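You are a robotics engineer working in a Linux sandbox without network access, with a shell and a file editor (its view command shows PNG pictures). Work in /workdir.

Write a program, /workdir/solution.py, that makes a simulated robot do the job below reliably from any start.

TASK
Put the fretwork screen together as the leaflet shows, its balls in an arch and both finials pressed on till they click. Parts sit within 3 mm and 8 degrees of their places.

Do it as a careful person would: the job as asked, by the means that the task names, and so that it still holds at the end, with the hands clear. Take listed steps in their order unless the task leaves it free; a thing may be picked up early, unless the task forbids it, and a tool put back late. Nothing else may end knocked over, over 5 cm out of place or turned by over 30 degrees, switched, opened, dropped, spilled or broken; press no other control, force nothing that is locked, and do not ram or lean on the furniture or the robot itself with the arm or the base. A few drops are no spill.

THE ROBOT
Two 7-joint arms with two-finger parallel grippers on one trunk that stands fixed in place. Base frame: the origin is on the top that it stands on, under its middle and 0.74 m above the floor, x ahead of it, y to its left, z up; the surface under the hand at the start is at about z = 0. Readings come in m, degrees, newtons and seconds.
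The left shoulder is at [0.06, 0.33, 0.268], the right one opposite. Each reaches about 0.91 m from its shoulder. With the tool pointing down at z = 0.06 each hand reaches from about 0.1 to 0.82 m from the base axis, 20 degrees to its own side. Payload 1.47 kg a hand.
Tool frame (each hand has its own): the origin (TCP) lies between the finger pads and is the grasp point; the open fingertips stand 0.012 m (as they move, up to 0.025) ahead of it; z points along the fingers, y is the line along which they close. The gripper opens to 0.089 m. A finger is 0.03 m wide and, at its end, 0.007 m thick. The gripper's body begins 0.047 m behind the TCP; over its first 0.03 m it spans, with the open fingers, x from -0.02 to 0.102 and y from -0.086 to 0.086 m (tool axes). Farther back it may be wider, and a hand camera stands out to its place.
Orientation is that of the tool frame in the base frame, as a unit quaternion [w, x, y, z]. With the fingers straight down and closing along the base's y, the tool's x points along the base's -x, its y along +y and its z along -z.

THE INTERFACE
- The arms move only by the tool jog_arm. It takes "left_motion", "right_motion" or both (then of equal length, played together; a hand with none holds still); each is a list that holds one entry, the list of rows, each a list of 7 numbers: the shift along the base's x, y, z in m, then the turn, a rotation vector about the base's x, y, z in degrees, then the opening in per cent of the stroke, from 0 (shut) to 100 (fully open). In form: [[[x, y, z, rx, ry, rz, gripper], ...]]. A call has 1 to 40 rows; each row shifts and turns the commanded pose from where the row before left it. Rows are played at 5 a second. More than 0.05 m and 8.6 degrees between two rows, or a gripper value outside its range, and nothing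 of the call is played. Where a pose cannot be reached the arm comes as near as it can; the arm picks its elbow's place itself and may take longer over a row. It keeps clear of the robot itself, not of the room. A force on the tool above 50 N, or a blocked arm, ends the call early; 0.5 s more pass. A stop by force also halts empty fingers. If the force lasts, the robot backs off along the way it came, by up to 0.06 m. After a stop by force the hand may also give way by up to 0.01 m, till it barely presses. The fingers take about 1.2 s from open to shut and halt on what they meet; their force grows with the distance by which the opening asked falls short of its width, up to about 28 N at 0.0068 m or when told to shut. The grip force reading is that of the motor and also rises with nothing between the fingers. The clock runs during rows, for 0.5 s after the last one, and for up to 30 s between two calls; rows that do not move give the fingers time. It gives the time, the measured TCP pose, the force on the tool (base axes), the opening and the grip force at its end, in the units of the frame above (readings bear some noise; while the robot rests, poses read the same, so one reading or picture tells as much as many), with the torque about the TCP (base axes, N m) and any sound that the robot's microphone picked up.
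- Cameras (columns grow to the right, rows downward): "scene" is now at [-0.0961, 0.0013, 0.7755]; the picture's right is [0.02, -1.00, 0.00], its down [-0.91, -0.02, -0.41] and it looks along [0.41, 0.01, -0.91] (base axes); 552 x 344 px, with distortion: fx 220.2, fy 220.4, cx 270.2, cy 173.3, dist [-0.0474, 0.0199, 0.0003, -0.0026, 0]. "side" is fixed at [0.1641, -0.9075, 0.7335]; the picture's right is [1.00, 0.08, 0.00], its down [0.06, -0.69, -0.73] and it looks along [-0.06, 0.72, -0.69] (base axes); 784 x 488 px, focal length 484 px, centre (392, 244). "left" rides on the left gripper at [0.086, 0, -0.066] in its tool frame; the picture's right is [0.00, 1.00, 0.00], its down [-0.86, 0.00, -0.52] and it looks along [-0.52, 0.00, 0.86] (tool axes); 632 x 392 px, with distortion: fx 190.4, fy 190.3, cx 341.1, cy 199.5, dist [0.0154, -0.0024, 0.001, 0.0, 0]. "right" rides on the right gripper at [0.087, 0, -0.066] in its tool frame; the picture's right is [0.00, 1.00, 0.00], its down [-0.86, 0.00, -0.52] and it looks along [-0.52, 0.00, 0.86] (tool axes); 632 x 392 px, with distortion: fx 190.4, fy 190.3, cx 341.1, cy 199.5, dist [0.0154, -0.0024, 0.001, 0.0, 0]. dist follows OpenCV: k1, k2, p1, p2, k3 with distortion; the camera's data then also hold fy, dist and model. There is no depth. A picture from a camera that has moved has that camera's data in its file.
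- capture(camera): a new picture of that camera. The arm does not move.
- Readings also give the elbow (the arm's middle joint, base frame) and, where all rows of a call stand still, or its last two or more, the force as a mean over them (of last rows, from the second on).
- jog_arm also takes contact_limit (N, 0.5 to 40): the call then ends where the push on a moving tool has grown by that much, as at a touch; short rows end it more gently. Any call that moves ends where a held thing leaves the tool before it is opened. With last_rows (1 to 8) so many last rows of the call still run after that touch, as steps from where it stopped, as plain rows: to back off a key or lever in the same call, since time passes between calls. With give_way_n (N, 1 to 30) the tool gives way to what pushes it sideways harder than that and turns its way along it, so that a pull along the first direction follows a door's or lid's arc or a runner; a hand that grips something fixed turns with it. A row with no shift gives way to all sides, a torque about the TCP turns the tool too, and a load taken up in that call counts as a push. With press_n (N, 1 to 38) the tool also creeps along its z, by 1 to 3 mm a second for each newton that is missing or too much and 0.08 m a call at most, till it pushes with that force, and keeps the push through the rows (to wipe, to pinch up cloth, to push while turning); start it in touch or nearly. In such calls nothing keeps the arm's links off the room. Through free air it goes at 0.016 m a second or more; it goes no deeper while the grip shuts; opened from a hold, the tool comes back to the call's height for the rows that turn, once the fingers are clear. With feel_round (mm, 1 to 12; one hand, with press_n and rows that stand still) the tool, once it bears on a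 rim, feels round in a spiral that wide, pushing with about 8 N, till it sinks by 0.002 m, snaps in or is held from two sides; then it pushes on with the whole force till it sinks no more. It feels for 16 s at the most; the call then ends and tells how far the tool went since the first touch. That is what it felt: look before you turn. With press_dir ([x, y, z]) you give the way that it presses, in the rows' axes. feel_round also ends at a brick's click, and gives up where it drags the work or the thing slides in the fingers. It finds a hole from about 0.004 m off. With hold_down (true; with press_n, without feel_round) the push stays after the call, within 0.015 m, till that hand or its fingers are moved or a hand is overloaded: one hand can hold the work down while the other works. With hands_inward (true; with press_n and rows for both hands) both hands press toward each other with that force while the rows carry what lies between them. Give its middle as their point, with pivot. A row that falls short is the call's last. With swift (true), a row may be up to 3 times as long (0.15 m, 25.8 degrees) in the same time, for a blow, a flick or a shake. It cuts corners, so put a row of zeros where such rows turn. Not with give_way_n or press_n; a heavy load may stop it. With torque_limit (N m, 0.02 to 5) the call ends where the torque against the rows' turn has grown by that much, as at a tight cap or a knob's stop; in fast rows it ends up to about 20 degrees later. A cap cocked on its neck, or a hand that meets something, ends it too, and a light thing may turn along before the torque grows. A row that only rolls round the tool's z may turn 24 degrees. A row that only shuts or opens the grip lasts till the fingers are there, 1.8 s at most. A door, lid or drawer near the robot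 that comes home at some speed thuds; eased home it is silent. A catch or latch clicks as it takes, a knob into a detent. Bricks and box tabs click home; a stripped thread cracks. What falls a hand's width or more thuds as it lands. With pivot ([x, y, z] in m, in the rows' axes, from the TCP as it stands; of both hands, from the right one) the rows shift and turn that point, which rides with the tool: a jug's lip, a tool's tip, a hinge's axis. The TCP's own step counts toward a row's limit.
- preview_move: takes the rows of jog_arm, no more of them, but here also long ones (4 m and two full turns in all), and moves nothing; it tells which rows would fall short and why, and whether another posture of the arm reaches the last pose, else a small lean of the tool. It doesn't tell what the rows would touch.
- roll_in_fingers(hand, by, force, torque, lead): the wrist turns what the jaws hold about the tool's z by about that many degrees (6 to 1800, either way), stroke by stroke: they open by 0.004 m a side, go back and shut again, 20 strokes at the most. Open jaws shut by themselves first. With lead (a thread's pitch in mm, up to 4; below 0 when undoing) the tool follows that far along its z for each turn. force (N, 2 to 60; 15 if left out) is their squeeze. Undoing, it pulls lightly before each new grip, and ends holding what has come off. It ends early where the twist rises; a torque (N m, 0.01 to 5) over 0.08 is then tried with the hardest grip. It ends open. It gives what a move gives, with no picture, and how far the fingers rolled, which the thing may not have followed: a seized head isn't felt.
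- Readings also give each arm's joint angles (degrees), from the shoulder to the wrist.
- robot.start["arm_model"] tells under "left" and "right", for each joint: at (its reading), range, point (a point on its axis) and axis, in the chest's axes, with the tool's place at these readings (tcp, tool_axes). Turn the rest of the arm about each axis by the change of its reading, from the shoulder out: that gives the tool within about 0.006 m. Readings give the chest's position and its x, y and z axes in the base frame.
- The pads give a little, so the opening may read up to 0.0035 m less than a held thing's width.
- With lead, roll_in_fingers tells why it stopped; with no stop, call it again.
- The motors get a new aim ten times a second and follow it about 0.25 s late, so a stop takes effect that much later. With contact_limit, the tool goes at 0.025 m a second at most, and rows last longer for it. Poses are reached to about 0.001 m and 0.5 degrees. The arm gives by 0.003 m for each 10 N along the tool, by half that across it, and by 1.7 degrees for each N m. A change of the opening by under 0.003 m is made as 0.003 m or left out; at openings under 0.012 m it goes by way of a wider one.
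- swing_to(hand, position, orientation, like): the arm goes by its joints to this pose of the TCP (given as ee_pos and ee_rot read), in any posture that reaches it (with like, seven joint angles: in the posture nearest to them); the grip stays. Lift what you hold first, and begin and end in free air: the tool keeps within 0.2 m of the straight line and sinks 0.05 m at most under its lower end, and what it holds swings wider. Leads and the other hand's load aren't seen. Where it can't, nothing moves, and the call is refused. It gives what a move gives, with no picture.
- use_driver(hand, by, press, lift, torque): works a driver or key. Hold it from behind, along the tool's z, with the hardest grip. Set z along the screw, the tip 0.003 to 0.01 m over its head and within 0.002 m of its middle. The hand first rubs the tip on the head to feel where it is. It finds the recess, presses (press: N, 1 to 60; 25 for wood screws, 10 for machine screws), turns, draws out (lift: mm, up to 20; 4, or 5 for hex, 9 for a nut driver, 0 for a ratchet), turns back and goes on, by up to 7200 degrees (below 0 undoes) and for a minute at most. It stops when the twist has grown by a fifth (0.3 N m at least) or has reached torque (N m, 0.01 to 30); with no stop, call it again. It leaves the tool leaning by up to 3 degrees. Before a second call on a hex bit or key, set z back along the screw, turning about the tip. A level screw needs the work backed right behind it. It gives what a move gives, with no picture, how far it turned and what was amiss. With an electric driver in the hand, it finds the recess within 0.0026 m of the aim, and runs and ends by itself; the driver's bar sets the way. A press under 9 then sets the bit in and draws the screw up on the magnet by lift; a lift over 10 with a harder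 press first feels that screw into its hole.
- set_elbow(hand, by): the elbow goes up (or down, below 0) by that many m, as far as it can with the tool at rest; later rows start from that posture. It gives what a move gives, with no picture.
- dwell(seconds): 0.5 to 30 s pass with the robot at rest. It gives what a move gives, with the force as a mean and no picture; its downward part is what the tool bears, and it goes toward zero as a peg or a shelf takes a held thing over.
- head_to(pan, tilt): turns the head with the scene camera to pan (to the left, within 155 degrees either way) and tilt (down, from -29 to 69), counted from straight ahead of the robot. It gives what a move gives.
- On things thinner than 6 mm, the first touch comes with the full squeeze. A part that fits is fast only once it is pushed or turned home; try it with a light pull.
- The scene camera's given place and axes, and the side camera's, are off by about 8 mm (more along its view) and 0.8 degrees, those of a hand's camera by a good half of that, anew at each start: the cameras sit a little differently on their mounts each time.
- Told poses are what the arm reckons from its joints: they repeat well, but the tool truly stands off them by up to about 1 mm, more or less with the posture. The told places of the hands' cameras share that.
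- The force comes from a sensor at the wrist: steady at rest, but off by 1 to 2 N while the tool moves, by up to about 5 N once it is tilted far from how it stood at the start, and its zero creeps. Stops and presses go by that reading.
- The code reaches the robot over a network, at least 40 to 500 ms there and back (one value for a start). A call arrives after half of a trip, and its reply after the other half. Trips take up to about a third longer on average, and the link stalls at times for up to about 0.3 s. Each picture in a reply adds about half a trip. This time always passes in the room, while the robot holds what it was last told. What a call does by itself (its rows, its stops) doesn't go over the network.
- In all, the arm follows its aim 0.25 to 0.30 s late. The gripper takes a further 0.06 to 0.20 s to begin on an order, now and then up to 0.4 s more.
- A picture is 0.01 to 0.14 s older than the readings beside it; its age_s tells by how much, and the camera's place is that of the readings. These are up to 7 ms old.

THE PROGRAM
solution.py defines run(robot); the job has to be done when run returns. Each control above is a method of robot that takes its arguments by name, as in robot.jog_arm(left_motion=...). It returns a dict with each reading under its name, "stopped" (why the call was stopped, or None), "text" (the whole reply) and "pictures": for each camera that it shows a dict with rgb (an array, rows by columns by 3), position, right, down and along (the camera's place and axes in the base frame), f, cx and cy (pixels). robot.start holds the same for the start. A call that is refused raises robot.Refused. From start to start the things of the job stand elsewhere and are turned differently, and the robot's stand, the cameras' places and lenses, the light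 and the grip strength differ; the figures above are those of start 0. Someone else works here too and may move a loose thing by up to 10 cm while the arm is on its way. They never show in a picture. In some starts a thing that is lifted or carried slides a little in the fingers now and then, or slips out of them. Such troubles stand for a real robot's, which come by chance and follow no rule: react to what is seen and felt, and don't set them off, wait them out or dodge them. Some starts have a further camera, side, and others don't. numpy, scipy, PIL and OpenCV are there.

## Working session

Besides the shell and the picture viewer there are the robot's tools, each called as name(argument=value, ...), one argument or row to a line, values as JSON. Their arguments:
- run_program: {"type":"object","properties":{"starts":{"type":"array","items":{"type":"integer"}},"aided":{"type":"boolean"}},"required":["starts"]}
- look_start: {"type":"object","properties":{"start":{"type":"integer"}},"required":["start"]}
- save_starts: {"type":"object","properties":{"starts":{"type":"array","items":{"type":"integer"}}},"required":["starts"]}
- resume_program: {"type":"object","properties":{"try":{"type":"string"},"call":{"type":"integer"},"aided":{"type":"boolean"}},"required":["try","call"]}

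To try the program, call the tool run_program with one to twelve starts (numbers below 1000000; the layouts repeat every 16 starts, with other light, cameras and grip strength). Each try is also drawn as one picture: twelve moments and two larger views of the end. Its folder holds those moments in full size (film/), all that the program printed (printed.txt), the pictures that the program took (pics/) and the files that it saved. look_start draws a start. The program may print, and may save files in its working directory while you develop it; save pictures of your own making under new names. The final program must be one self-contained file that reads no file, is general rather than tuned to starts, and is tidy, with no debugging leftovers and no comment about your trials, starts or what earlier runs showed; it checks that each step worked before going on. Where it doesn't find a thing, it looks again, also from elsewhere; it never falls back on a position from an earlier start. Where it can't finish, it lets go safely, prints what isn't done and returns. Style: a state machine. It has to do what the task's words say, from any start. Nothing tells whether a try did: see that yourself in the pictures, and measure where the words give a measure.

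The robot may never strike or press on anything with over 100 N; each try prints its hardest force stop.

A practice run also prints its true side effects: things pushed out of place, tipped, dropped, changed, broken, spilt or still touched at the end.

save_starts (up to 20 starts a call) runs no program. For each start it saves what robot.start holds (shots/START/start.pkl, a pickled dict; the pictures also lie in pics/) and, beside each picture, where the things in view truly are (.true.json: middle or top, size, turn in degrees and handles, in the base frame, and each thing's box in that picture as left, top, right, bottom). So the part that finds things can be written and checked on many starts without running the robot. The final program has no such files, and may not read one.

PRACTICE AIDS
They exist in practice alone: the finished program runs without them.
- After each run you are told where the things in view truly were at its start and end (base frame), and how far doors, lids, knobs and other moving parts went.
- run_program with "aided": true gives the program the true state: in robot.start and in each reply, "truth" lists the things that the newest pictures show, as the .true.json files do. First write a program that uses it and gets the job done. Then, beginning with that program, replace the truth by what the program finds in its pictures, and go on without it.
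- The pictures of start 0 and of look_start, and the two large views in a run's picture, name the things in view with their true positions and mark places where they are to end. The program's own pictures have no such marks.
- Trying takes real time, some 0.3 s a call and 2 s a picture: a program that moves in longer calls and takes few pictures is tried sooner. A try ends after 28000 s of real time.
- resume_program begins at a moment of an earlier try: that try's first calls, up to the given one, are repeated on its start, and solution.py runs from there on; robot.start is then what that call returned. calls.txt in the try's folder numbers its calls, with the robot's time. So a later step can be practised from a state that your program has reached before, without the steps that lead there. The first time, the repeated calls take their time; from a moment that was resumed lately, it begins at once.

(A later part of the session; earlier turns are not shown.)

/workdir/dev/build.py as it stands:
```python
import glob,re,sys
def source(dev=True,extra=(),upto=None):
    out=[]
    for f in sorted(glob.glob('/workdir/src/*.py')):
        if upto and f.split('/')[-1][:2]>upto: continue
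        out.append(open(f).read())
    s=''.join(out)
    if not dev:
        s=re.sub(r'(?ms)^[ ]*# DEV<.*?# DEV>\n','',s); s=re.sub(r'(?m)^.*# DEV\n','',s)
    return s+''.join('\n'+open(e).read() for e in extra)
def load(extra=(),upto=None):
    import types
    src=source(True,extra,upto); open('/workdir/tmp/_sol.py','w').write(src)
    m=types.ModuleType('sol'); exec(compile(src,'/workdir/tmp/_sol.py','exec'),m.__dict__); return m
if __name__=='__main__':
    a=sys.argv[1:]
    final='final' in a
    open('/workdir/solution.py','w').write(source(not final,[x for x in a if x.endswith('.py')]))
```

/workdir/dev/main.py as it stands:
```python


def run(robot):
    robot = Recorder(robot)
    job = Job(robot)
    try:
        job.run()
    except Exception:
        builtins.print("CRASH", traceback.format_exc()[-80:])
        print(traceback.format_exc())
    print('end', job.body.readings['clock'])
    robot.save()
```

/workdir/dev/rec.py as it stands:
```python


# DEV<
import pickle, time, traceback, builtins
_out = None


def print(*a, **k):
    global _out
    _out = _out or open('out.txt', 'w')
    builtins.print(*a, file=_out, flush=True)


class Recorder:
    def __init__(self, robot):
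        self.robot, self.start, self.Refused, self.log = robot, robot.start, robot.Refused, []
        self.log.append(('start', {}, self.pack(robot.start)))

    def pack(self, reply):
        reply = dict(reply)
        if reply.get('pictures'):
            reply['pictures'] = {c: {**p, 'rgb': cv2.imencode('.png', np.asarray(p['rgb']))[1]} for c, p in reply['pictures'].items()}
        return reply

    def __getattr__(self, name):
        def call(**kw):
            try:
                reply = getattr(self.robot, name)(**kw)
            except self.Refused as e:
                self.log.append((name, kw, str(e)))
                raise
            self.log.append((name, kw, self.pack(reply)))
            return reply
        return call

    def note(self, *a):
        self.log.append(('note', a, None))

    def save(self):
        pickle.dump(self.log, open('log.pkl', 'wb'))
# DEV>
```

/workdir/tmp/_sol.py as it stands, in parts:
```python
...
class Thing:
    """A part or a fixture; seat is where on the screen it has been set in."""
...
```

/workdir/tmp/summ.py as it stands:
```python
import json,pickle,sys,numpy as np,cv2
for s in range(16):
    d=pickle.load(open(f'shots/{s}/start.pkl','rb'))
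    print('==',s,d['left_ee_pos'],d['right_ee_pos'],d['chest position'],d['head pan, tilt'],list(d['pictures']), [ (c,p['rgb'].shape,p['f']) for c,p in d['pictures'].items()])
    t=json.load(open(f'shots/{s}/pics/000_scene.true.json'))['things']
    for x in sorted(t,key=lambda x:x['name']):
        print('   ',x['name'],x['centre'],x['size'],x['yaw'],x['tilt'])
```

```bash
cd /workdir; python3 dev/build.py dev/letgo.py dev/rec.py dev/main.py; rm -rf tmp/src_036; cp -r src tmp/src_036
```

```text
(no output)
```

run_program(
  starts=[78,83,84,85,86,87,88,89,90,91],
  aided=true,
)

```text
start 78: the program ran to its end; ended at 1635 s after 893 calls; force stops 0; side effects: none; picture: runs/036_start78/film.png
truly, at the start (base frame, m): low spindle middle [0.268, 0.306, 0.086], turned -58.0 degrees; maple ball middle [0.246, -0.263, 0.016], turned -23.0 degrees; middle spindle middle [0.205, 0.408, 0.086], turned -58.0 degrees; maple ball middle [0.24, -0.584, 0.016], turned 72.0 degrees; high spindle middle [0.299, 0.255, 0.086], turned -58.0 degrees; maple ball middle [0.331, -0.451, 0.016], turned 135.0 degrees; middle spindle middle [0.236, 0.357, 0.086], turned -58.0 degrees; maple ball middle [0.318, -0.354, 0.016], turned -136.0 degrees; low spindle middle [0.316, 0.371, 0.086], turned -58.0 degrees; maple ball middle [0.34, -0.546, 0.016], turned 25.0 degrees; end post middle [0.276, 0.434, 0.095], turned -58.0 degrees; end post middle [0.355, 0.307, 0.095], turned -58.0 degrees; top rail middle [0.305, 0.003, 0.009], turned -92.0 degrees; acorn finial middle [0.243, -0.528, 0.024], turned -54.0 degrees; acorn finial middle [0.173, -0.582, 0.012], turned -170.0 degrees; leaflet middle [0.484, -0.325, 0.133], turned -91.0 degrees
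truly, at the end (base frame, m): low spindle middle [0.19, -0.15, 0.086], turned -54.0 degrees; maple ball middle [0.19, -0.05, 0.12], turned 115.0 degrees; middle spindle middle [0.19, -0.1, 0.086], turned -131.0 degrees; maple ball middle [0.19, -0.15, 0.068], turned 46.0 degrees; high spindle middle [0.19, -0.05, 0.086], turned -57.0 degrees; maple ball middle [0.19, -0.1, 0.094], turned 109.0 degrees; middle spindle middle [0.19, 0.0, 0.086], turned 71.0 degrees; maple ball middle [0.19, 0.0, 0.094], turned 154.0 degrees; low spindle middle [0.19, 0.05, 0.086], turned -71.0 degrees; maple ball middle [0.191, 0.05, 0.068], turned 112.0 degrees; end post middle [0.191, 0.105, 0.095], turned 0.0 degrees; end post middle [0.19, -0.205, 0.095], turned -90.0 degrees; top rail middle [0.19, -0.05, 0.16], turned -90.0 degrees; acorn finial middle [0.191, 0.105, 0.189], turned -21.0 degrees; acorn finial middle [0.143, -0.339, 0.012], turned -4.0 degrees

start 83: the program ran to its end; ended at 1266 s after 789 calls; force stops 0; side effects: none; picture: runs/036_start83/film.png
truly, at the start (base frame, m): low spindle middle [0.185, 0.254, 0.086], turned -83.0 degrees; maple ball middle [0.122, -0.249, 0.016], turned -165.0 degrees; middle spindle middle [0.171, 0.374, 0.086], turned -83.0 degrees; maple ball middle [0.246, -0.493, 0.028], turned 59.0 degrees; high spindle middle [0.192, 0.195, 0.086], turned -83.0 degrees; maple ball middle [0.256, -0.324, 0.028], turned -31.0 degrees; middle spindle middle [0.178, 0.314, 0.086], turned -83.0 degrees; maple ball middle [0.328, -0.436, 0.016], turned 79.0 degrees; low spindle middle [0.256, 0.293, 0.086], turned -83.0 degrees; maple ball middle [0.242, -0.577, 0.016], turned -156.0 degrees; end post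 middle [0.247, 0.367, 0.095], turned -83.0 degrees; end post middle [0.264, 0.218, 0.095], turned -83.0 degrees; top rail middle [0.26, -0.039, 0.009], turned -95.0 degrees; acorn finial middle [0.114, -0.416, 0.012], turned 86.0 degrees; acorn finial middle [0.13, -0.522, 0.012], turned 110.0 degrees; leaflet middle [0.473, -0.35, 0.133], turned -87.0 degrees
truly, at the end (base frame, m): low spindle middle [0.19, -0.15, 0.086], turned -56.0 degrees; maple ball middle [0.19, -0.05, 0.12], turned 139.0 degrees; middle spindle middle [0.191, 0.0, 0.086], turned -108.0 degrees; maple ball middle [0.191, 0.05, 0.068], turned 146.0 degrees; high spindle middle [0.191, -0.05, 0.086], turned -53.0 degrees; maple ball middle [0.191, 0.0, 0.094], turned -7.0 degrees; middle spindle middle [0.191, -0.1, 0.086], turned -23.0 degrees; maple ball middle [0.19, -0.1, 0.094], turned 119.0 degrees; low spindle middle [0.191, 0.05, 0.086], turned -70.0 degrees; maple ball middle [0.191, -0.151, 0.068], turned -61.0 degrees; end post middle [0.191, 0.105, 0.095], turned -90.0 degrees; end post middle [0.191, -0.205, 0.095], turned 0.0 degrees; top rail middle [0.191, -0.05, 0.16], turned -90.0 degrees; acorn finial middle [0.191, -0.205, 0.189], turned -133.0 degrees; acorn finial middle [0.191, 0.105, 0.189], turned -2.0 degrees

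start 84: the program ran to its end; ended at 967 s after 557 calls; force stops 0; side effects: none; picture: runs/036_start84/film.png
truly, at the start (base frame, m): low spindle middle [0.225, 0.213, 0.086], turned -80.0 degrees; maple ball middle [0.265, -0.266, 0.017], turned -39.0 degrees; middle spindle middle [0.204, 0.331, 0.086], turned -80.0 degrees; maple ball middle [0.114, -0.495, 0.016], turned -162.0 degrees; high spindle middle [0.235, 0.154, 0.086], turned -80.0 degrees; maple ball middle [0.139, -0.591, 0.016], turned 80.0 degrees; middle spindle middle [0.214, 0.272, 0.086], turned -80.0 degrees; maple ball middle [0.205, -0.676, 0.016], turned -5.0 degrees; low spindle middle [0.293, 0.255, 0.086], turned -80.0 degrees; maple ball middle [0.219, -0.438, 0.028], turned -153.0 degrees; end post middle [0.28, 0.329, 0.095], turned -80.0 degrees; end post middle [0.306, 0.181, 0.095], turned -80.0 degrees; top rail middle [0.356, -0.122, 0.009], turned 90.0 degrees; acorn finial middle [0.279, -0.146, 0.012], turned -177.0 degrees; acorn finial middle [0.343, -0.416, 0.012], turned -144.0 degrees; bottom rail middle [0.19, -0.15, 0.013], turned -90.0 degrees
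truly, at the end (base frame, m): low spindle middle [0.19, -0.25, 0.086], turned -62.0 degrees; maple ball middle [0.19, -0.15, 0.12], turned -57.0 degrees; middle spindle middle [0.19, -0.2, 0.086], turned -102.0 degrees; maple ball middle [0.19, -0.2, 0.094], turned -40.0 degrees; high spindle middle [0.19, -0.15, 0.086], turned -134.0 degrees; maple ball middle [0.19, -0.05, 0.068], turned 174.0 degrees; middle spindle middle [0.19, -0.1, 0.086], turned -71.0 degrees; maple ball middle [0.19, -0.25, 0.068], turned -177.0 degrees; low spindle middle [0.19, -0.05, 0.086], turned 143.0 degrees; maple ball middle [0.19, -0.1, 0.094], turned -51.0 degrees; end post middle [0.19, 0.005, 0.095], turned -179.0 degrees; end post middle [0.19, -0.305, 0.095], turned 0.0 degrees; top rail middle [0.19, -0.15, 0.16], turned 90.0 degrees; acorn finial middle [0.19, -0.305, 0.189], turned 90.0 degrees; acorn finial middle [0.19, 0.005, 0.189], turned 11.0 degrees

start 85: the program ran to its end; ended at 1159 s after 717 calls; force stops 0; side effects: none; picture: runs/036_start85/film.png
truly, at the start (base frame, m): low spindle middle [0.249, 0.218, 0.086], turned -101.0 degrees; maple ball middle [0.201, -0.366, 0.02], turned 179.0 degrees; middle spindle middle [0.272, 0.336, 0.086], turned -101.0 degrees; maple ball middle [0.339, -0.418, 0.016], turned 123.0 degrees; high spindle middle [0.238, 0.159, 0.086], turned -101.0 degrees; maple ball middle [0.185, -0.658, 0.016], turned 168.0 degrees; middle spindle middle [0.26, 0.277, 0.086], turned -101.0 degrees; maple ball middle [0.342, -0.482, 0.016], turned 55.0 degrees; low spindle middle [0.328, 0.233, 0.086], turned -101.0 degrees; maple ball middle [0.105, -0.635, 0.016], turned -60.0 degrees; end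 post middle [0.342, 0.307, 0.095], turned -101.0 degrees; end post middle [0.314, 0.16, 0.095], turned -101.0 degrees; top rail middle [0.297, -0.111, 0.009], turned -91.0 degrees; acorn finial middle [0.271, -0.671, 0.012], turned -121.0 degrees; acorn finial middle [0.137, -0.551, 0.012], turned 11.0 degrees; peg board middle [0.23, -0.51, 0.011], turned -90.0 degrees
truly, at the end (base frame, m): low spindle middle [0.191, -0.25, 0.086], turned -16.0 degrees; maple ball middle [0.191, -0.151, 0.12], turned 165.0 degrees; middle spindle middle [0.191, -0.2, 0.086], turned 110.0 degrees; maple ball middle [0.19, -0.1, 0.094], turned -73.0 degrees; high spindle middle [0.191, -0.15, 0.086], turned -132.0 degrees; maple ball middle [0.191, -0.25, 0.068], turned -31.0 degrees; middle spindle middle [0.19, -0.1, 0.086], turned -63.0 degrees; maple ball middle [0.19, -0.201, 0.094], turned 109.0 degrees; low spindle middle [0.191, -0.05, 0.086], turned -133.0 degrees; maple ball middle [0.19, -0.05, 0.068], turned -10.0 degrees; end post middle [0.191, 0.005, 0.095], turned -90.0 degrees; end post middle [0.191, -0.305, 0.095], turned 0.0 degrees; top rail middle [0.191, -0.15, 0.16], turned -90.0 degrees; acorn finial middle [0.191, 0.005, 0.189], turned -71.0 degrees; acorn finial middle [0.191, -0.305, 0.189], turned 1.0 degrees

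start 86: the program ran to its end; ended at 920 s after 611 calls; force stops 0; side effects: none; picture: runs/036_start86/film.png
truly, at the start (base frame, m): low spindle middle [0.177, 0.183, 0.086], turned -84.0 degrees; maple ball middle [0.275, -0.178, 0.016], turned -65.0 degrees; middle spindle middle [0.165, 0.302, 0.086], turned -84.0 degrees; maple ball middle [0.247, -0.559, 0.028], turned 13.0 degrees; high spindle middle [0.183, 0.123, 0.086], turned -84.0 degrees; maple ball middle [0.122, -0.502, 0.016], turned -43.0 degrees; middle spindle middle [0.171, 0.243, 0.086], turned -84.0 degrees; maple ball middle [0.198, -0.736, 0.017], turned -1.0 degrees; low spindle middle [0.249, 0.22, 0.086], turned -84.0 degrees; maple ball middle [0.145, -0.651, 0.016], turned -31.0 degrees; end post middle [0.241, 0.295, 0.095], turned -84.0 degrees; end post middle [0.256, 0.146, 0.095], turned -84.0 degrees; top rail middle [0.481, 0.059, 0.009], turned -86.0 degrees; acorn finial middle [0.145, -0.583, 0.02], turned 158.0 degrees; acorn finial middle [0.351, -0.471, 0.012], turned 15.0 degrees; bottom rail middle [0.19, -0.15, 0.013], turned -90.0 degrees
truly, at the end (base frame, m): low spindle middle [0.19, -0.25, 0.086], turned 6.0 degrees; maple ball middle [0.19, -0.101, 0.094], turned -71.0 degrees; middle spindle middle [0.191, -0.1, 0.086], turned -174.0 degrees; maple ball middle [0.191, -0.05, 0.068], turned -9.0 degrees; high spindle middle [0.19, -0.15, 0.086], turned -169.0 degrees; maple ball middle [0.191, -0.201, 0.094], turned -45.0 degrees; middle spindle middle [0.191, -0.2, 0.086], turned -114.0 degrees; maple ball middle [0.19, -0.151, 0.12], turned -124.0 degrees; low spindle middle [0.19, -0.05, 0.086], turned -129.0 degrees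; maple ball middle [0.19, -0.25, 0.068], turned 89.0 degrees; end post middle [0.191, 0.005, 0.095], turned 0.0 degrees; end post middle [0.191, -0.305, 0.095], turned -90.0 degrees; top rail middle [0.19, -0.15, 0.16], turned -90.0 degrees; acorn finial middle [0.191, 0.005, 0.189], turned -71.0 degrees; acorn finial middle [0.191, -0.306, 0.189], turned -65.0 degrees

start 87: the program ran to its end; ended at 1235 s after 778 calls; force stops 0; side effects: none; picture: runs/036_start87/film.png
truly, at the start (base frame, m): low spindle middle [0.175, 0.511, 0.086], turned -113.0 degrees; maple ball middle [0.353, 0.185, 0.016], turned 118.0 degrees; middle spindle middle [0.222, 0.621, 0.086], turned -113.0 degrees; maple ball middle [0.356, -0.207, 0.016], turned 162.0 degrees; high spindle middle [0.151, 0.456, 0.086], turned -113.0 degrees; maple ball middle [0.326, -0.263, 0.016], turned 13.0 degrees; middle spindle middle [0.198, 0.566, 0.086], turned -113.0 degrees; maple ball middle [0.256, -0.382, 0.016], turned 141.0 degrees; low spindle middle [0.256, 0.509, 0.086], turned -113.0 degrees; maple ball middle [0.272, -0.302, 0.028], turned -9.0 degrees; end post middle [0.285, 0.578, 0.095], turned -113.0 degrees; end post middle [0.226, 0.44, 0.095], turned -113.0 degrees; top rail middle [0.275, 0.147, 0.009], turned -83.0 degrees; acorn finial middle [0.117, 0.023, 0.012], turned -79.0 degrees; acorn finial middle [0.125, -0.112, 0.012], turned 76.0 degrees; leaflet middle [0.494, -0.1, 0.133], turned -87.0 degrees
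truly, at the end (base frame, m): low spindle middle [0.19, 0.249, 0.086], turned 39.0 degrees; maple ball middle [0.189, 0.15, 0.12], turned 12.0 degrees; middle spindle middle [0.19, 0.199, 0.086], turned 111.0 degrees; maple ball middle [0.189, 0.199, 0.094], turned 45.0 degrees; high spindle middle [0.19, 0.149, 0.086], turned 92.0 degrees; maple ball middle [0.19, 0.099, 0.094], turned 56.0 degrees; middle spindle middle [0.19, 0.1, 0.086], turned 85.0 degrees; maple ball middle [0.189, 0.049, 0.068], turned -147.0 degrees; low spindle middle [0.19, 0.049, 0.086], turned 173.0 degrees; maple ball middle [0.19, 0.249, 0.068], turned -67.0 degrees; end post middle [0.19, -0.005, 0.095], turned 90.0 degrees; end post middle [0.19, 0.304, 0.095], turned 0.0 degrees; top rail middle [0.19, 0.149, 0.16], turned -90.0 degrees; acorn finial middle [0.19, -0.005, 0.189], turned 70.0 degrees; acorn finial middle [0.19, 0.304, 0.189], turned 12.0 degrees

start 88: the program ran to its end; ended at 1527 s after 967 calls; force stops 0; side effects: none; picture: runs/036_start88/film.png
truly, at the start (base frame, m): low spindle middle [0.231, 0.421, 0.086], turned -63.0 degrees; maple ball middle [0.095, 0.075, 0.016], turned -137.0 degrees; middle spindle middle [0.177, 0.528, 0.086], turned -63.0 degrees; maple ball middle [0.234, -0.195, 0.028], turned 166.0 degrees; high spindle middle [0.258, 0.367, 0.086], turned -63.0 degrees; maple ball middle [0.168, -0.361, 0.017], turned -106.0 degrees; middle spindle middle [0.204, 0.474, 0.086], turned -63.0 degrees; maple ball middle [0.116, -0.249, 0.016], turned -89.0 degrees; low spindle middle [0.284, 0.481, 0.086], turned -63.0 degrees; maple ball middle [0.227, -0.489, 0.016], turned 139.0 degrees; end post middle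 [0.25, 0.548, 0.095], turned -63.0 degrees; end post middle [0.318, 0.415, 0.095], turned -63.0 degrees; top rail middle [0.426, 0.148, 0.009], turned 40.0 degrees; acorn finial middle [0.315, -0.411, 0.024], turned 103.0 degrees; acorn finial middle [0.097, -0.128, 0.012], turned -53.0 degrees; leaflet middle [0.486, -0.24, 0.133], turned -96.0 degrees
truly, at the end (base frame, m): low spindle middle [0.19, 0.149, 0.086], turned 33.0 degrees; maple ball middle [0.19, 0.0, 0.094], turned -32.0 degrees; middle spindle middle [0.19, 0.1, 0.086], turned -54.0 degrees; maple ball middle [0.19, 0.1, 0.094], turned -160.0 degrees; high spindle middle [0.19, 0.05, 0.086], turned -110.0 degrees; maple ball middle [0.19, 0.05, 0.12], turned 92.0 degrees; middle spindle middle [0.19, 0.0, 0.086], turned -154.0 degrees; maple ball middle [0.19, -0.05, 0.068], turned 26.0 degrees; low spindle middle [0.19, -0.051, 0.086], turned -127.0 degrees; maple ball middle [0.19, 0.149, 0.068], turned -100.0 degrees; end post middle [0.19, -0.105, 0.095], turned -89.0 degrees; end post middle [0.19, 0.205, 0.095], turned -91.0 degrees; top rail middle [0.19, 0.05, 0.16], turned 90.0 degrees; acorn finial middle [0.19, -0.105, 0.189], turned -48.0 degrees; acorn finial middle [0.19, 0.205, 0.189], turned -18.0 degrees

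start 89: the program ran to its end; ended at 1580 s after 943 calls; force stops 0; side effects: none; picture: runs/036_start89/film.png
truly, at the start (base frame, m): low spindle middle [0.316, 0.265, 0.086], turned -105.0 degrees; maple ball middle [0.197, -0.577, 0.028], turned -174.0 degrees; middle spindle middle [0.348, 0.381, 0.086], turned -105.0 degrees; maple ball middle [0.262, -0.434, 0.028], turned -113.0 degrees; high spindle middle [0.301, 0.207, 0.086], turned -105.0 degrees; maple ball middle [0.336, -0.563, 0.016], turned -117.0 degrees; middle spindle middle [0.332, 0.323, 0.086], turned -105.0 degrees; maple ball middle [0.337, -0.475, 0.016], turned 34.0 degrees; low spindle middle [0.397, 0.274, 0.086], turned -105.0 degrees; maple ball middle [0.119, -0.574, 0.016], turned 170.0 degrees; end post middle [0.416, 0.347, 0.095], turned -105.0 degrees; end post middle [0.377, 0.202, 0.095], turned -105.0 degrees; top rail middle [0.307, -0.078, 0.009], turned -88.0 degrees; acorn finial middle [0.318, -0.316, 0.012], turned -36.0 degrees; acorn finial middle [0.22, -0.642, 0.012], turned 45.0 degrees; leaflet middle [0.514, -0.339, 0.133], turned -90.0 degrees
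truly, at the end (base frame, m): low spindle middle [0.19, -0.2, 0.086], turned -153.0 degrees; maple ball middle [0.191, -0.15, 0.094], turned -23.0 degrees; middle spindle middle [0.191, -0.05, 0.086], turned -138.0 degrees; maple ball middle [0.19, -0.1, 0.12], turned -98.0 degrees; high spindle middle [0.19, -0.1, 0.086], turned -150.0 degrees; maple ball middle [0.19, -0.2, 0.068], turned -24.0 degrees; middle spindle middle [0.19, -0.15, 0.086], turned -147.0 degrees; maple ball middle [0.191, -0.05, 0.094], turned 20.0 degrees; low spindle middle [0.191, 0.0, 0.086], turned -172.0 degrees; maple ball middle [0.19, -0.001, 0.068], turned 176.0 degrees; end post middle [0.191, 0.055, 0.095], turned -180.0 degrees; end post middle [0.19, -0.255, 0.095], turned -90.0 degrees; top rail middle [0.191, -0.1, 0.16], turned -90.0 degrees; acorn finial middle [0.191, 0.055, 0.189], turned 20.0 degrees; acorn finial middle [-0.003, -0.39, 0.02], turned 3.0 degrees

start 90: the program ran to its end; ended at 1769 s after 946 calls; force stops 0; side effects: none; picture: runs/036_start90/film.png
truly, at the start (base frame, m): low spindle middle [0.257, 0.324, 0.086], turned -110.0 degrees; maple ball middle [0.327, -0.552, 0.016], turned -33.0 degrees; middle spindle middle [0.297, 0.437, 0.086], turned -110.0 degrees; maple ball middle [0.304, -0.245, 0.016], turned 131.0 degrees; high spindle middle [0.236, 0.267, 0.086], turned -110.0 degrees; maple ball middle [0.154, -0.577, 0.016], turned -172.0 degrees; middle spindle middle [0.277, 0.38, 0.086], turned -110.0 degrees; maple ball middle [0.122, -0.496, 0.016], turned 92.0 degrees; low spindle middle [0.337, 0.326, 0.086], turned -110.0 degrees; maple ball middle [0.174, -0.282, 0.028], turned -73.0 degrees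; end post middle [0.363, 0.397, 0.095], turned -110.0 degrees; end post middle [0.312, 0.256, 0.095], turned -110.0 degrees; top rail middle [0.323, -0.016, 0.009], turned -90.0 degrees; acorn finial middle [0.125, -0.224, 0.012], turned -170.0 degrees; acorn finial middle [0.258, -0.516, 0.024], turned -93.0 degrees; leaflet middle [0.496, -0.38, 0.133], turned -89.0 degrees
truly, at the end (base frame, m): low spindle middle [0.191, -0.15, 0.086], turned 97.0 degrees; maple ball middle [0.19, -0.15, 0.068], turned -67.0 degrees; middle spindle middle [0.19, -0.001, 0.086], turned -108.0 degrees; maple ball middle [0.19, -0.051, 0.12], turned -76.0 degrees; high spindle middle [0.19, -0.051, 0.086], turned -148.0 degrees; maple ball middle [0.191, 0.049, 0.068], turned -47.0 degrees; middle spindle middle [0.19, -0.1, 0.086], turned 131.0 degrees; maple ball middle [0.19, -0.1, 0.094], turned 123.0 degrees; low spindle middle [0.191, 0.049, 0.086], turned -142.0 degrees; maple ball middle [0.19, -0.001, 0.094], turned -133.0 degrees; end post middle [0.19, 0.105, 0.095], turned -180.0 degrees; end post middle [0.191, -0.206, 0.095], turned -180.0 degrees; top rail middle [0.191, -0.05, 0.16], turned -90.0 degrees; acorn finial middle [0.19, 0.105, 0.189], turned -6.0 degrees; acorn finial middle [0.189, -0.261, 0.02], turned -11.0 degrees

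start 91: the program ran to its end; ended at 920 s after 606 calls; force stops 0; side effects: none; picture: runs/036_start91/film.png
truly, at the start (base frame, m): low spindle middle [0.217, 0.237, 0.086], turned -112.0 degrees; maple ball middle [0.116, -0.42, 0.017], turned 54.0 degrees; middle spindle middle [0.261, 0.349, 0.086], turned -112.0 degrees; maple ball middle [0.108, -0.588, 0.016], turned -10.0 degrees; high spindle middle [0.195, 0.181, 0.086], turned -112.0 degrees; maple ball middle [0.324, -0.542, 0.016], turned 52.0 degrees; middle spindle middle [0.239, 0.293, 0.086], turned -112.0 degrees; maple ball middle [0.273, -0.676, 0.016], turned 168.0 degrees; low spindle middle [0.298, 0.237, 0.086], turned -112.0 degrees; maple ball middle [0.306, -0.317, 0.016], turned 156.0 degrees; end post middle [0.326, 0.307, 0.095], turned -112.0 degrees; end post middle [0.27, 0.168, 0.095], turned -112.0 degrees; top rail middle [0.311, -0.092, 0.009], turned 97.0 degrees; acorn finial middle [0.255, -0.622, 0.024], turned -118.0 degrees; acorn finial middle [0.109, -0.459, 0.012], turned -84.0 degrees; leaflet middle [0.488, -0.374, 0.133], turned -96.0 degrees
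truly, at the end (base frame, m): low spindle middle [0.191, -0.251, 0.086], turned -98.0 degrees; maple ball middle [0.19, -0.15, 0.12], turned -3.0 degrees; middle spindle middle [0.19, -0.101, 0.086], turned 162.0 degrees; maple ball middle [0.19, -0.05, 0.068], turned 25.0 degrees; high spindle middle [0.19, -0.15, 0.086], turned -145.0 degrees; maple ball middle [0.19, -0.2, 0.094], turned 143.0 degrees; middle spindle middle [0.191, -0.201, 0.086], turned -86.0 degrees; maple ball middle [0.191, -0.25, 0.068], turned -61.0 degrees; low spindle middle [0.19, -0.051, 0.086], turned -146.0 degrees; maple ball middle [0.191, -0.101, 0.094], turned -176.0 degrees; end post middle [0.191, 0.004, 0.095], turned -90.0 degrees; end post middle [0.191, -0.306, 0.095], turned -180.0 degrees; top rail middle [0.191, -0.15, 0.16], turned 90.0 degrees; acorn finial middle [0.191, -0.306, 0.189], turned -83.0 degrees; acorn finial middle [0.191, 0.004, 0.189], turned -151.0 degrees
```

```bash
cd /workdir/dev; python3 summ.py '036_*' 12 | cut -c1-220 | tail -150
```

```text
036_start83 ['The screen is together.'] end 1266.2 | put91 sea102 [119 ball is no longer where it was] sea127 put149 ref149 sea162 [236 low spindle has left fingers] sea241 [313 middle spindle has left fingers] sea318 [4
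036_start84 ['The screen is together.'] end 967.2 | [134 low spindle has left fingers] sea139 thud187 [187 middle spindle has left fingers] sea192 [220 right hand cannot get there] [296 post has left fingers] [410 ball h
036_start85 ['The screen is together.'] end 1158.7 | put91 sea102 put125 [125 ball has left fingers] sea131 [227 middle spindle has left fingers] [233 middle spindle is not in its seat] sea250 slid275 [275 right hand can
036_start86 ['The screen is together.'] end 920.2 | [89 high spindle has left fingers] sea94 RIM146x2 [239 middle spindle has left fingers] [245 middle spindle is not in its seat] sea263 ref290x2 thud417 [417 ball has le
036_start87 ['The screen is together.'] end 1235.3 | put89 [89 top rail has left fingers] sea96 put120 sea131 [155 high spindle has left fingers] sea162 [210 low spindle has left fingers] sea215 [288 middle spindle has l
036_start88 ['The screen is together.'] end 1526.7 | put89 sea100 put126 sea137 put161 sea174 [224 low spindle has left fingers] sea229 put253 sea265 ref288 [358 middle spindle has left fingers] ...37
036_start89 ['Not done: finial set in.'] end 1579.7 | sea79 [154 low spindle has left fingers] sea159 [375 ball has left fingers] sea380 put402 sea413 thud547 [547 finial has left fingers] sea552 sea565 [576 there is no 
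036_start90 ['Not done: finial set in.'] end 1768.6 | put94 sea107 [133 high spindle has left fingers] sea139 RIM188 [295 post has left fingers] sea300 [372 ball has left fingers] sea377 put401 sea412 [511 right hand did
036_start91 ['The screen is together.'] end 919.8 | sea78 put103 sea113 [162 low spindle has left fingers] sea167 thud264 [264 middle spindle has left fingers] sea269 [413 ball has left fingers] sea418 ref549 
036_start78 ['Not done: finial set in.'] end 1634.9 | [137 middle spindle has left fingers] sea142 [263 post has left fingers] sea268 ref306 [320 ball has left fingers] sea325 ref362 [362 right hand cannot get there] sea
```

```bash
cd /workdir; wc -l src/*; cat src/80_job.py
```

```text
   167 src/00_head.py
   293 src/10_arm.py
   160 src/20_shapes.py
   235 src/30_vision.py
   202 src/40_find.py
   293 src/50_hand.py
   342 src/60_bench.py
   419 src/70_handling.py
   373 src/80_job.py
  2484 total


# ----------------------------------------------------------------------------- the job

class Job:
    """The state machine: each state is a method that returns the next one."""
    PATIENCE = 15       # setbacks and detours in a row that end the job
    SWEEPS = ((0.36, 40), (0.12, -40), (0.5, -70), (0.0, 70))

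    def __init__(self, robot):
        self.bench = Bench()
        self.body = Body(robot, self.bench)
        self.hand = self.body.hands[0]
        self.part = self.plan = None    # the part in work and the plan to take it
        self.seat = None                # its seat; none if it is only to be moved aside
        self.spots = []                 # places to look at for missing parts
        self.searched = []              # and those that have been looked at
        self.sweeps = list(self.SWEEPS)
        self.setbacks = 0
        self.refusals = 0               # setbacks in setting the part in, or in pressing it home

    def run(self):
        state = self.orient
        while state:
            print(f'== {state.__name__} {self.seat and (self.seat.kind, float(self.seat.place[0, 3]))} clock {self.body.readings["clock"]} cpu {time.process_time():.0f} call {len(self.body.robot.log) - sum(entry[0] == "note" for entry in self.body.robot.log) - 1}')  # DEV
            try:
                state = state()
            except (Setback, self.body.robot.Refused) as setback:
                print(f'Setback: {setback}')
                self.setbacks += 1
                state = self.recover
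            if state and self.setbacks > self.PATIENCE:
                state = self.finish

    def use(self, hand):
        hand.other.rest()
        self.hand = hand
        return hand

    def hands_for(self, point):
        """Both hands, the one on the point's side first."""
        return sorted(self.body.hands, key=lambda hand: abs(hand.arm.shoulder[1] - point[1]))

    def looks(self, hand, viewpoints):
        """Pictures from those of some viewpoints that the hand gets to."""
        views = []
        self.use(hand).grip(STROKE)
        for viewpoint in viewpoints:
            try:
                views.append(hand.look_at(*viewpoint))
            except Setback as setback:
                print(f'A view is left out: {setback}')
        return views

    # --- getting to know the table

    def note_edges(self, views, margin):
        """Note the walls, with as much of a margin as leaves the arms where they are."""
        spheres = np.vstack([hand.spheres() for hand in self.body.hands])
        self.bench.edges = [(edge, wall, min(margin, -(apply(inverse(edge), spheres[:, :3])[:, 0] + spheres[:, 3]).max() - 0.01))
                            for edge, wall in table_edges(views)]

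    def orient(self):
        """Fold the arms out of the way and find the walls, the leaflet and the jig with the head."""
        body, bench = self.body, self.bench
        views = {camera: body.view(camera, body.robot.start['pictures'][camera]) for camera in ('scene', 'left', 'right')}
        views = [view for camera, view in views.items() if body.whites[camera][0][1] > 300]
        self.note_edges(views, 0.025)
        for hand in body.hands:
            hand.move(shifted(hand.T, Z * max(0.33 - hand.T[2, 3], 0.01)))
        for hand in sorted(body.hands, key=lambda hand: -hand.T[1, 3] * hand.arm.mirror):
            hand.rest()
        body.call('head_to', pan=0, tilt=66)
        overview = body.view('scene')
        self.note_edges(views + [overview], 0.025)
        bench.put('leaflet', leaflet_pose([overview]))
        strips = lattice((-0.1, 0.1, 0.01), (-0.03, 0.031, 0.06), 0.01)
        rails = [T for _, T in plank_poses([overview], 'red', SHAPES['top rail'].high, 2)]
        bench.put('bottom rail', max(rails, key=lambda T: colour_map([overview], 'pale', apply(T, strips)).mean()))
        return self.survey

    def calibrate(self, hand):
        """Look at the bottom rail from four sides; that gives its pose and the true place of the hand's camera."""
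        shape, side = SHAPES['bottom rail'], -hand.arm.mirror
        top = self.bench.rail.T[:3, 3] + shape.high * Z
        views = self.looks(hand, [(top + X * 0.03, 0.3, -90 * side, 10), (top, 0.31, 180, 25),
                                  (top, 0.31, 90 * side, 25), (top + X * 0.04, 0.3, 0, -10)])
        for guess in 0.008 * np.vstack([np.zeros(3), np.eye(3), -np.eye(3)]):
            correction = pose(guess)
            T = plank_poses(remounted(views, correction), 'red', shape.high, 1, near=top, radius=0.032)[0][1]
            for reach in (0.02, 0.01, 0.004):
                fit = Fit(shape, T, remounted(views, correction), (8, 8, 0.3, 0.1, 0.1, 3), reach, mount=(5, 5, 5, 0.6, 0.6, 0.6))
                T, correction = fit.T, correction @ fit.mount
            print(f'   calibrated {hand.side} q{fit.quality:.2f} {T[:3, 3].round(4)} {yaw_of(T):.2f}')  # DEV
            if len(views) > 2 and fit.quality > 0.7:
                break
        else:
            raise Setback('the bottom rail is not clearly seen')
        hand.rail, hand.correction = T @ flat_pose(0, 0, 0, 180 * (T[1, 0] < 0)), correction
        self.body.robot.note('correction', hand.side, hand.correction)  # DEV
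        self.bench.put('bottom rail', hand.rail)
        self.bench.put('jig', hand.rail)
        return remounted(views, correction)

    def sweep(self, hand, x, twist, inner):
        """Pictures of the table on one hand's side."""
        side = -hand.arm.mirror
        end = self.bench.edges[1 if side > 0 else 2][0][1, 3]
        stations = np.linspace(self.bench.rail.T[1, 3] + side * inner, end - side * 0.14, 3)
        return self.looks(hand, [(np.array([x, y, 0.02]), 0.34, side * yaw + twist, 8) for y, yaw in zip(stations, (130, 180, -150))])

    def survey(self):
        """Find everything on the table."""
        bench, views = self.bench, []
        for hand in self.body.hands[::-1]:
            views += self.calibrate(hand) + self.sweep(hand, 0.25, 0, 0.2)
        places = upright_places(views, bench.ground(), 7, bench.screens())
        if len(places):
            middle = np.median(places, 0) * [1, 1, 0] + 0.085 * Z
            views += self.looks(self.hands_for(middle)[0], [(middle, 0.29, yaw, 35) for yaw in (130, 175, -145)])
        self.note_edges(views, 0)
        bench.put('leaflet', leaflet_pose(views, bench.of_kind('leaflet')[0].T[:2, 3], (0.045, 0.04), 0.003))
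        self.spots = bench.review(views)
        bench.surveyed = True
        self.body.robot.note('surveyed')  # DEV
        return self.choose

    def search(self):
        """Look for missing parts: round the places where they may be, then all over the table."""
        bench = self.bench
        if self.spots:
            spot = self.spots.pop(0) * [1, 1, 0] + 0.03 * Z
            views = self.looks(self.hands_for(spot)[0], [(spot, 0.25, yaw, 35) for yaw in (70, 180, -70)])
            self.searched.append(spot)
            spots = bench.review(views, spot, 0.25)
            self.note_spots(spots if len(self.searched) < 6 else [])
        else:
            x, twist = self.sweeps.pop(0)
            hands = [self.hand, self.hand.other]
            self.note_spots(bench.review([view for hand in hands for view in self.sweep(hand, x, twist, 0.08)]))
        if not bench.wanted(*PART_KINDS):
            self.spots = []
        return self.choose

    def note_spots(self, spots):
        for spot in spots:
            if all(np.linalg.norm((spot - other)[:2]) > 0.03 for other in self.searched + self.spots):
                self.spots.append(spot)

    def lose(self, part, spot):
        """Forget where a part is, and set about finding it."""
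        if part in self.bench.things:
            self.bench.things.remove(part)
        if part.seat:
            part.seat.part = None
        self.part, self.spots, self.searched, self.sweeps = None, [spot], [], list(self.SWEEPS)

    # --- building

    def goal_at(self, hand, seat):
        poses = [hand.rail @ seat.place @ flat_pose(0, 0, 0, yaw) for yaw in range(0, 360, PINCHES[seat.kind].spin)]
        return Goal(poses, seat.entry, *((seat.entry - 0.028, False) if seat.kind == 'ball' else (0.009, True)))

    def seats_for(self, part):
        """The highest of the empty seats for a part, the farthest from it first."""
        seats = [seat for seat in self.bench.seats if seat.kind == part.kind and not seat.part]
        return sorted((seat for seat in seats if seat.place[2, 3] == max(other.place[2, 3] for other in seats)),
                      key=lambda seat: -np.linalg.norm(apply(self.bench.rail.T, seat.place[:3, 3]) - part.middle))

    def find_plan(self, part, seats):
        """The first easy plan to bring a part to one of some seats, or else the least hard: (plan, seat)."""
        found = []
        for tight, seat, hand in itertools.product((False, True), seats, self.hands_for(part.middle)):
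            option = plan(hand, part, seat and self.goal_at(hand, seat), tight=tight)
            found += [(option, seat)] * bool(option)
            if option and option.cost < EASY:
                break
        return min(found, key=lambda item: item[0].cost, default=(None, None))

    def assign(self, part, seats):
        """Make a part the one in work if there is a plan for it; with None for a seat it is only to be moved."""
        self.plan, self.seat = self.find_plan(part, seats)
        if self.plan:
            self.use(self.plan.hand)
            self.part, self.refusals = part, 0
        return self.plan

    def stays_in_reach(self, part):
        """Whether a part can be left where it is till its turn comes."""
        if part.kind in UPRIGHTS:
            option = self.find_plan(part, self.seats_for(part))[0]
            return bool(option) and option.cost < EASY
        if self.bench.is_behind_screen(part) and self.setbacks < self.PATIENCE / 2:
            return False
        return any(plan(hand, part, extra=self.bench.finished_screen()) for hand in self.hands_for(part.middle))

    def choose(self):
        """Pick the next seat in the leaflet's order and a part for it.

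        Parts that the growing screen would put out of reach are dealt with first."""
        bench, self.part = self.bench, None
        self.body.robot.note('bench', [(t.kind, t.T, t.seat and bench.seats.index(t.seat)) for t in bench.things], bench.edges)  # DEV
        if bench.wanted(*PART_KINDS) and (self.spots or self.sweeps):
            return self.search
        for part in bench.loose('top rail', *SMALL_PARTS):
            part.stays_in_reach = part.stays_in_reach or self.stays_in_reach(part)
        cramped = [part for part in bench.loose('top rail', *SMALL_PARTS) if not part.stays_in_reach]
        if cramped:
            return self.make_room(cramped)
        empty = [seat for seat in bench.seats if seat.part is None]
        empty = [seat for seat in empty if seat.step == empty[0].step]
        parts = sorted(bench.loose(*{seat.kind for seat in empty}),
                       key=lambda part: (part.tilt < 20, np.linalg.norm(part.middle - bench.rail.middle)))
        if not parts:
            return self.finish
        parts = [part for part in parts if bench.has_fallen_by_screen(part)] or parts
        if any(self.assign(part, self.seats_for(part)) for part in parts):
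            return self.fetch
        return self.make_room(parts)

    def make_room(self, parts):
        """Go on by moving one of some parts aside, or else what lies beside it."""
        if any(self.assign(part, [None]) for part in parts + self.bench.neighbours(parts[0]) if not part.stands):
            return self.fetch
        self.part = parts[self.setbacks % len(parts)]
        return self.free

    def free(self):
        """Push a part that leaves no room for the fingers out into the open."""
        part = self.part
        for hand in self.hands_for(part.middle) * (not part.stands):
            ways = followable(hand, ways_to_shove(hand, part), hand.work_space(0), 9)[0]
            if ways:
                shove(self.use(hand), part, ways)
                self.setbacks += 1
                self.lose(part, part.middle)
                return self.choose
        for hand in self.body.hands:
            hand.failures = []
        raise Setback(f'there is no room to grip the {part.kind}')

    def fetch(self):
        self.body.clicked = False
        take(self.hand, self.part, self.plan.ways, self.plan.bend)
        return self.place if self.seat else self.put_aside

    def locate(self, view):
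        """The pose that the part is to have, as this close view shows its seat."""
        hand, seat, view = self.hand, self.seat, view.rigid()
        held = hand.part.shape.solids(view.tool @ hand.hold)
        rail = Fit(SHAPES['bottom rail'], hand.rail, [view], (1.5, 1.5, 0.7, 0.2, 0.2, 0.4), 0.004,
                   self.bench.screens([self.bench.rail]) + held)
        print(f'   rail q{rail.quality:.2f} n{rail.seen} moved {1000 * (rail.T - hand.rail)[:3, 3].round(4)} turned {turn_between(hand.rail, rail.T).round(2)}')  # DEV
        self.body.robot.note('fit', 'rail', 'bottom rail', rail.T)  # DEV
        return (rail.T if rail.quality > 0.4 else hand.rail) @ seat.place

    def place(self):
        set_down(self.hand, self.goal_at(self.hand, self.seat), self.locate)
        self.seat.receive(self.part)
        self.refusals = 0
        return self.check

    def sits(self, seat, views):
        """Whether the views show the seat's part within a few millimetres of its place."""
        part = seat.part
        part.T = spun(self.hand.rail @ seat.place, part.T, part.kind)
        fit = Fit(part.shape, part.T, [view.rigid() for view in views], (1.5, 1.5, 2, 1, 1, 1), 0.004, self.bench.screens([part]))
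        print(f'   check {part.kind} q{fit.quality:.2f} n{fit.seen} off {1000 * (apply(fit.T, part.shape.middle) - part.middle).round(4)}')  # DEV
        self.body.robot.note('fit', 'check', part.kind, fit.T)  # DEV
        return fit.quality > 0.4 and np.linalg.norm(apply(fit.T, part.shape.middle) - part.middle) < 0.005

    def check(self):
        """See that the part sits in its seat; a doubtful picture is followed by others from both sides."""
        seat, hand = self.seat, self.hand
        sides = [(self.part.middle, 0.2, yaw, 50) for yaw in (180, 150, 0, -150)]
        if not self.sits(seat, [hand.look()]) and not any(self.sits(seat, self.looks(hand, [side])) for side in sides):
            self.lose(self.part, self.part.middle)
            raise Setback(f'the {seat.kind} is not in its seat')
        seat.home |= self.body.clicked
        if not seat.home and self.refusals < 5:
            return self.press
        self.setbacks = 0
        return self.choose

    def press(self):
        press_home(self.hand, self.part)
        return self.check

    def places_aside(self):
        """Goals in the open that the held part can be brought to."""
        hand, part = self.hand, self.part
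        spins = range(0, 360, {'ball': 30, 'finial': 30, 'top rail': 180}.get(part.kind, 360))
        for T in self.bench.free_places(part):
            middle = apply(T, part.shape.middle) * [1, 1, 0]
            goal = Goal([flat_pose(*middle, yaw) @ shifted(T, -middle) for yaw in spins], 0, 0.017, False)
            if followable(hand, ways_to_set(hand, part, hand.hold, hand.pinch, goal), hand.work_space(hand.pinch.width), 3)[0]:
                yield goal

    def put_aside(self):
        """Set the held part down in the open, or else where it came from, to be taken anew."""
        hand, part, self.seat = self.hand, self.part, None
        goals = [] if part.stands else list(self.places_aside())
        goals.append(Goal([part.T], TENON * part.stands, 0.009, part.stands))
        goal = next((goal for goal in goals[:-1] if self.stays_in_reach(Thing(part.kind, goal.poses[0]))), goals[0])
        print('   aside', part.kind, part.T[:3, 3].round(3), '->', goal.poses[0][:3, 3].round(3))  # DEV
        hand.failures.append(part.T @ inverse(hand.hold))
        self.bench.vacated.append(part.middle)
        set_down(hand, goal)
        self.setbacks += 1
        self.lose(part, part.middle)
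        return self.choose

    # --- trouble and the end

    def note_drop(self):
        """The part has left the fingers; from right over its seat it may have dropped in, which is then checked."""
        hand, part = self.hand, self.part
        hand.part, part.T = None, hand.T @ hand.hold
        hand.grip(hand.pinch.width + LET_GO)
        if self.seat and np.linalg.norm((hand.rail @ self.seat.place - part.T)[:2, 3]) < 0.015:
            part.T = spun(hand.rail @ self.seat.place, part.T, part.kind)
            self.bench.things.append(part)
            self.seat.receive(part)
            if not hand.way_out:
                hand.back_off()
        else:
            self.lose(part, part.middle)

    def recover(self):
        """Draw back from a setback and take up the job where that has left it."""
        hand, part = self.hand, self.part
        if hand.attempt is not None:
            hand.failures.append(hand.attempt)
            hand.attempt = None
        if hand.part:
            hand.play([np.zeros(6)] * 4)
            if not has_hold(hand):
                self.note_drop()
        elif part and not part.seat:
            self.lose(part, part.middle)
        if hand.way_out:
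            hand.draw_back()
        elif self.setbacks > 1:
            hand.back_off()
        if not self.bench.surveyed:
            return self.orient
        self.refusals += 1
        if hand.part and self.seat and self.refusals < 4:
            seats = self.seats_for(part)
            self.seat = seats[seats.index(self.seat) - 1]
            return self.place
        if hand.part:
            return self.put_aside
        return self.check if self.part else self.choose

    def finish(self):
        """Let go safely, take the hands away and tell what is not done."""
        for hand in (self.hand, self.hand.other):
            try:
                hand.draw_back()
                if hand.part:
                    hand.jog(shifted(hand.T, -Z * hand.T[2, 3]), pace=0.005, contact_limit=3)
                    hand.way_out, hand.part = (backed(hand.T, STANDOFF), hand.gap + LET_GO), None
                    hand.draw_back()
                hand.rest()
            except (Setback, self.body.robot.Refused) as setback:
                print(f'Setback: {setback}')
        undone = [f'{seat.kind} {"pressed home" if seat.part else "set in"}' for seat in self.bench.seats if not (seat.part and seat.home)]
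        print(f'Not done: {", ".join(undone)}.' if undone else 'The screen is together.')


def run(robot):
    Job(robot).run()
```

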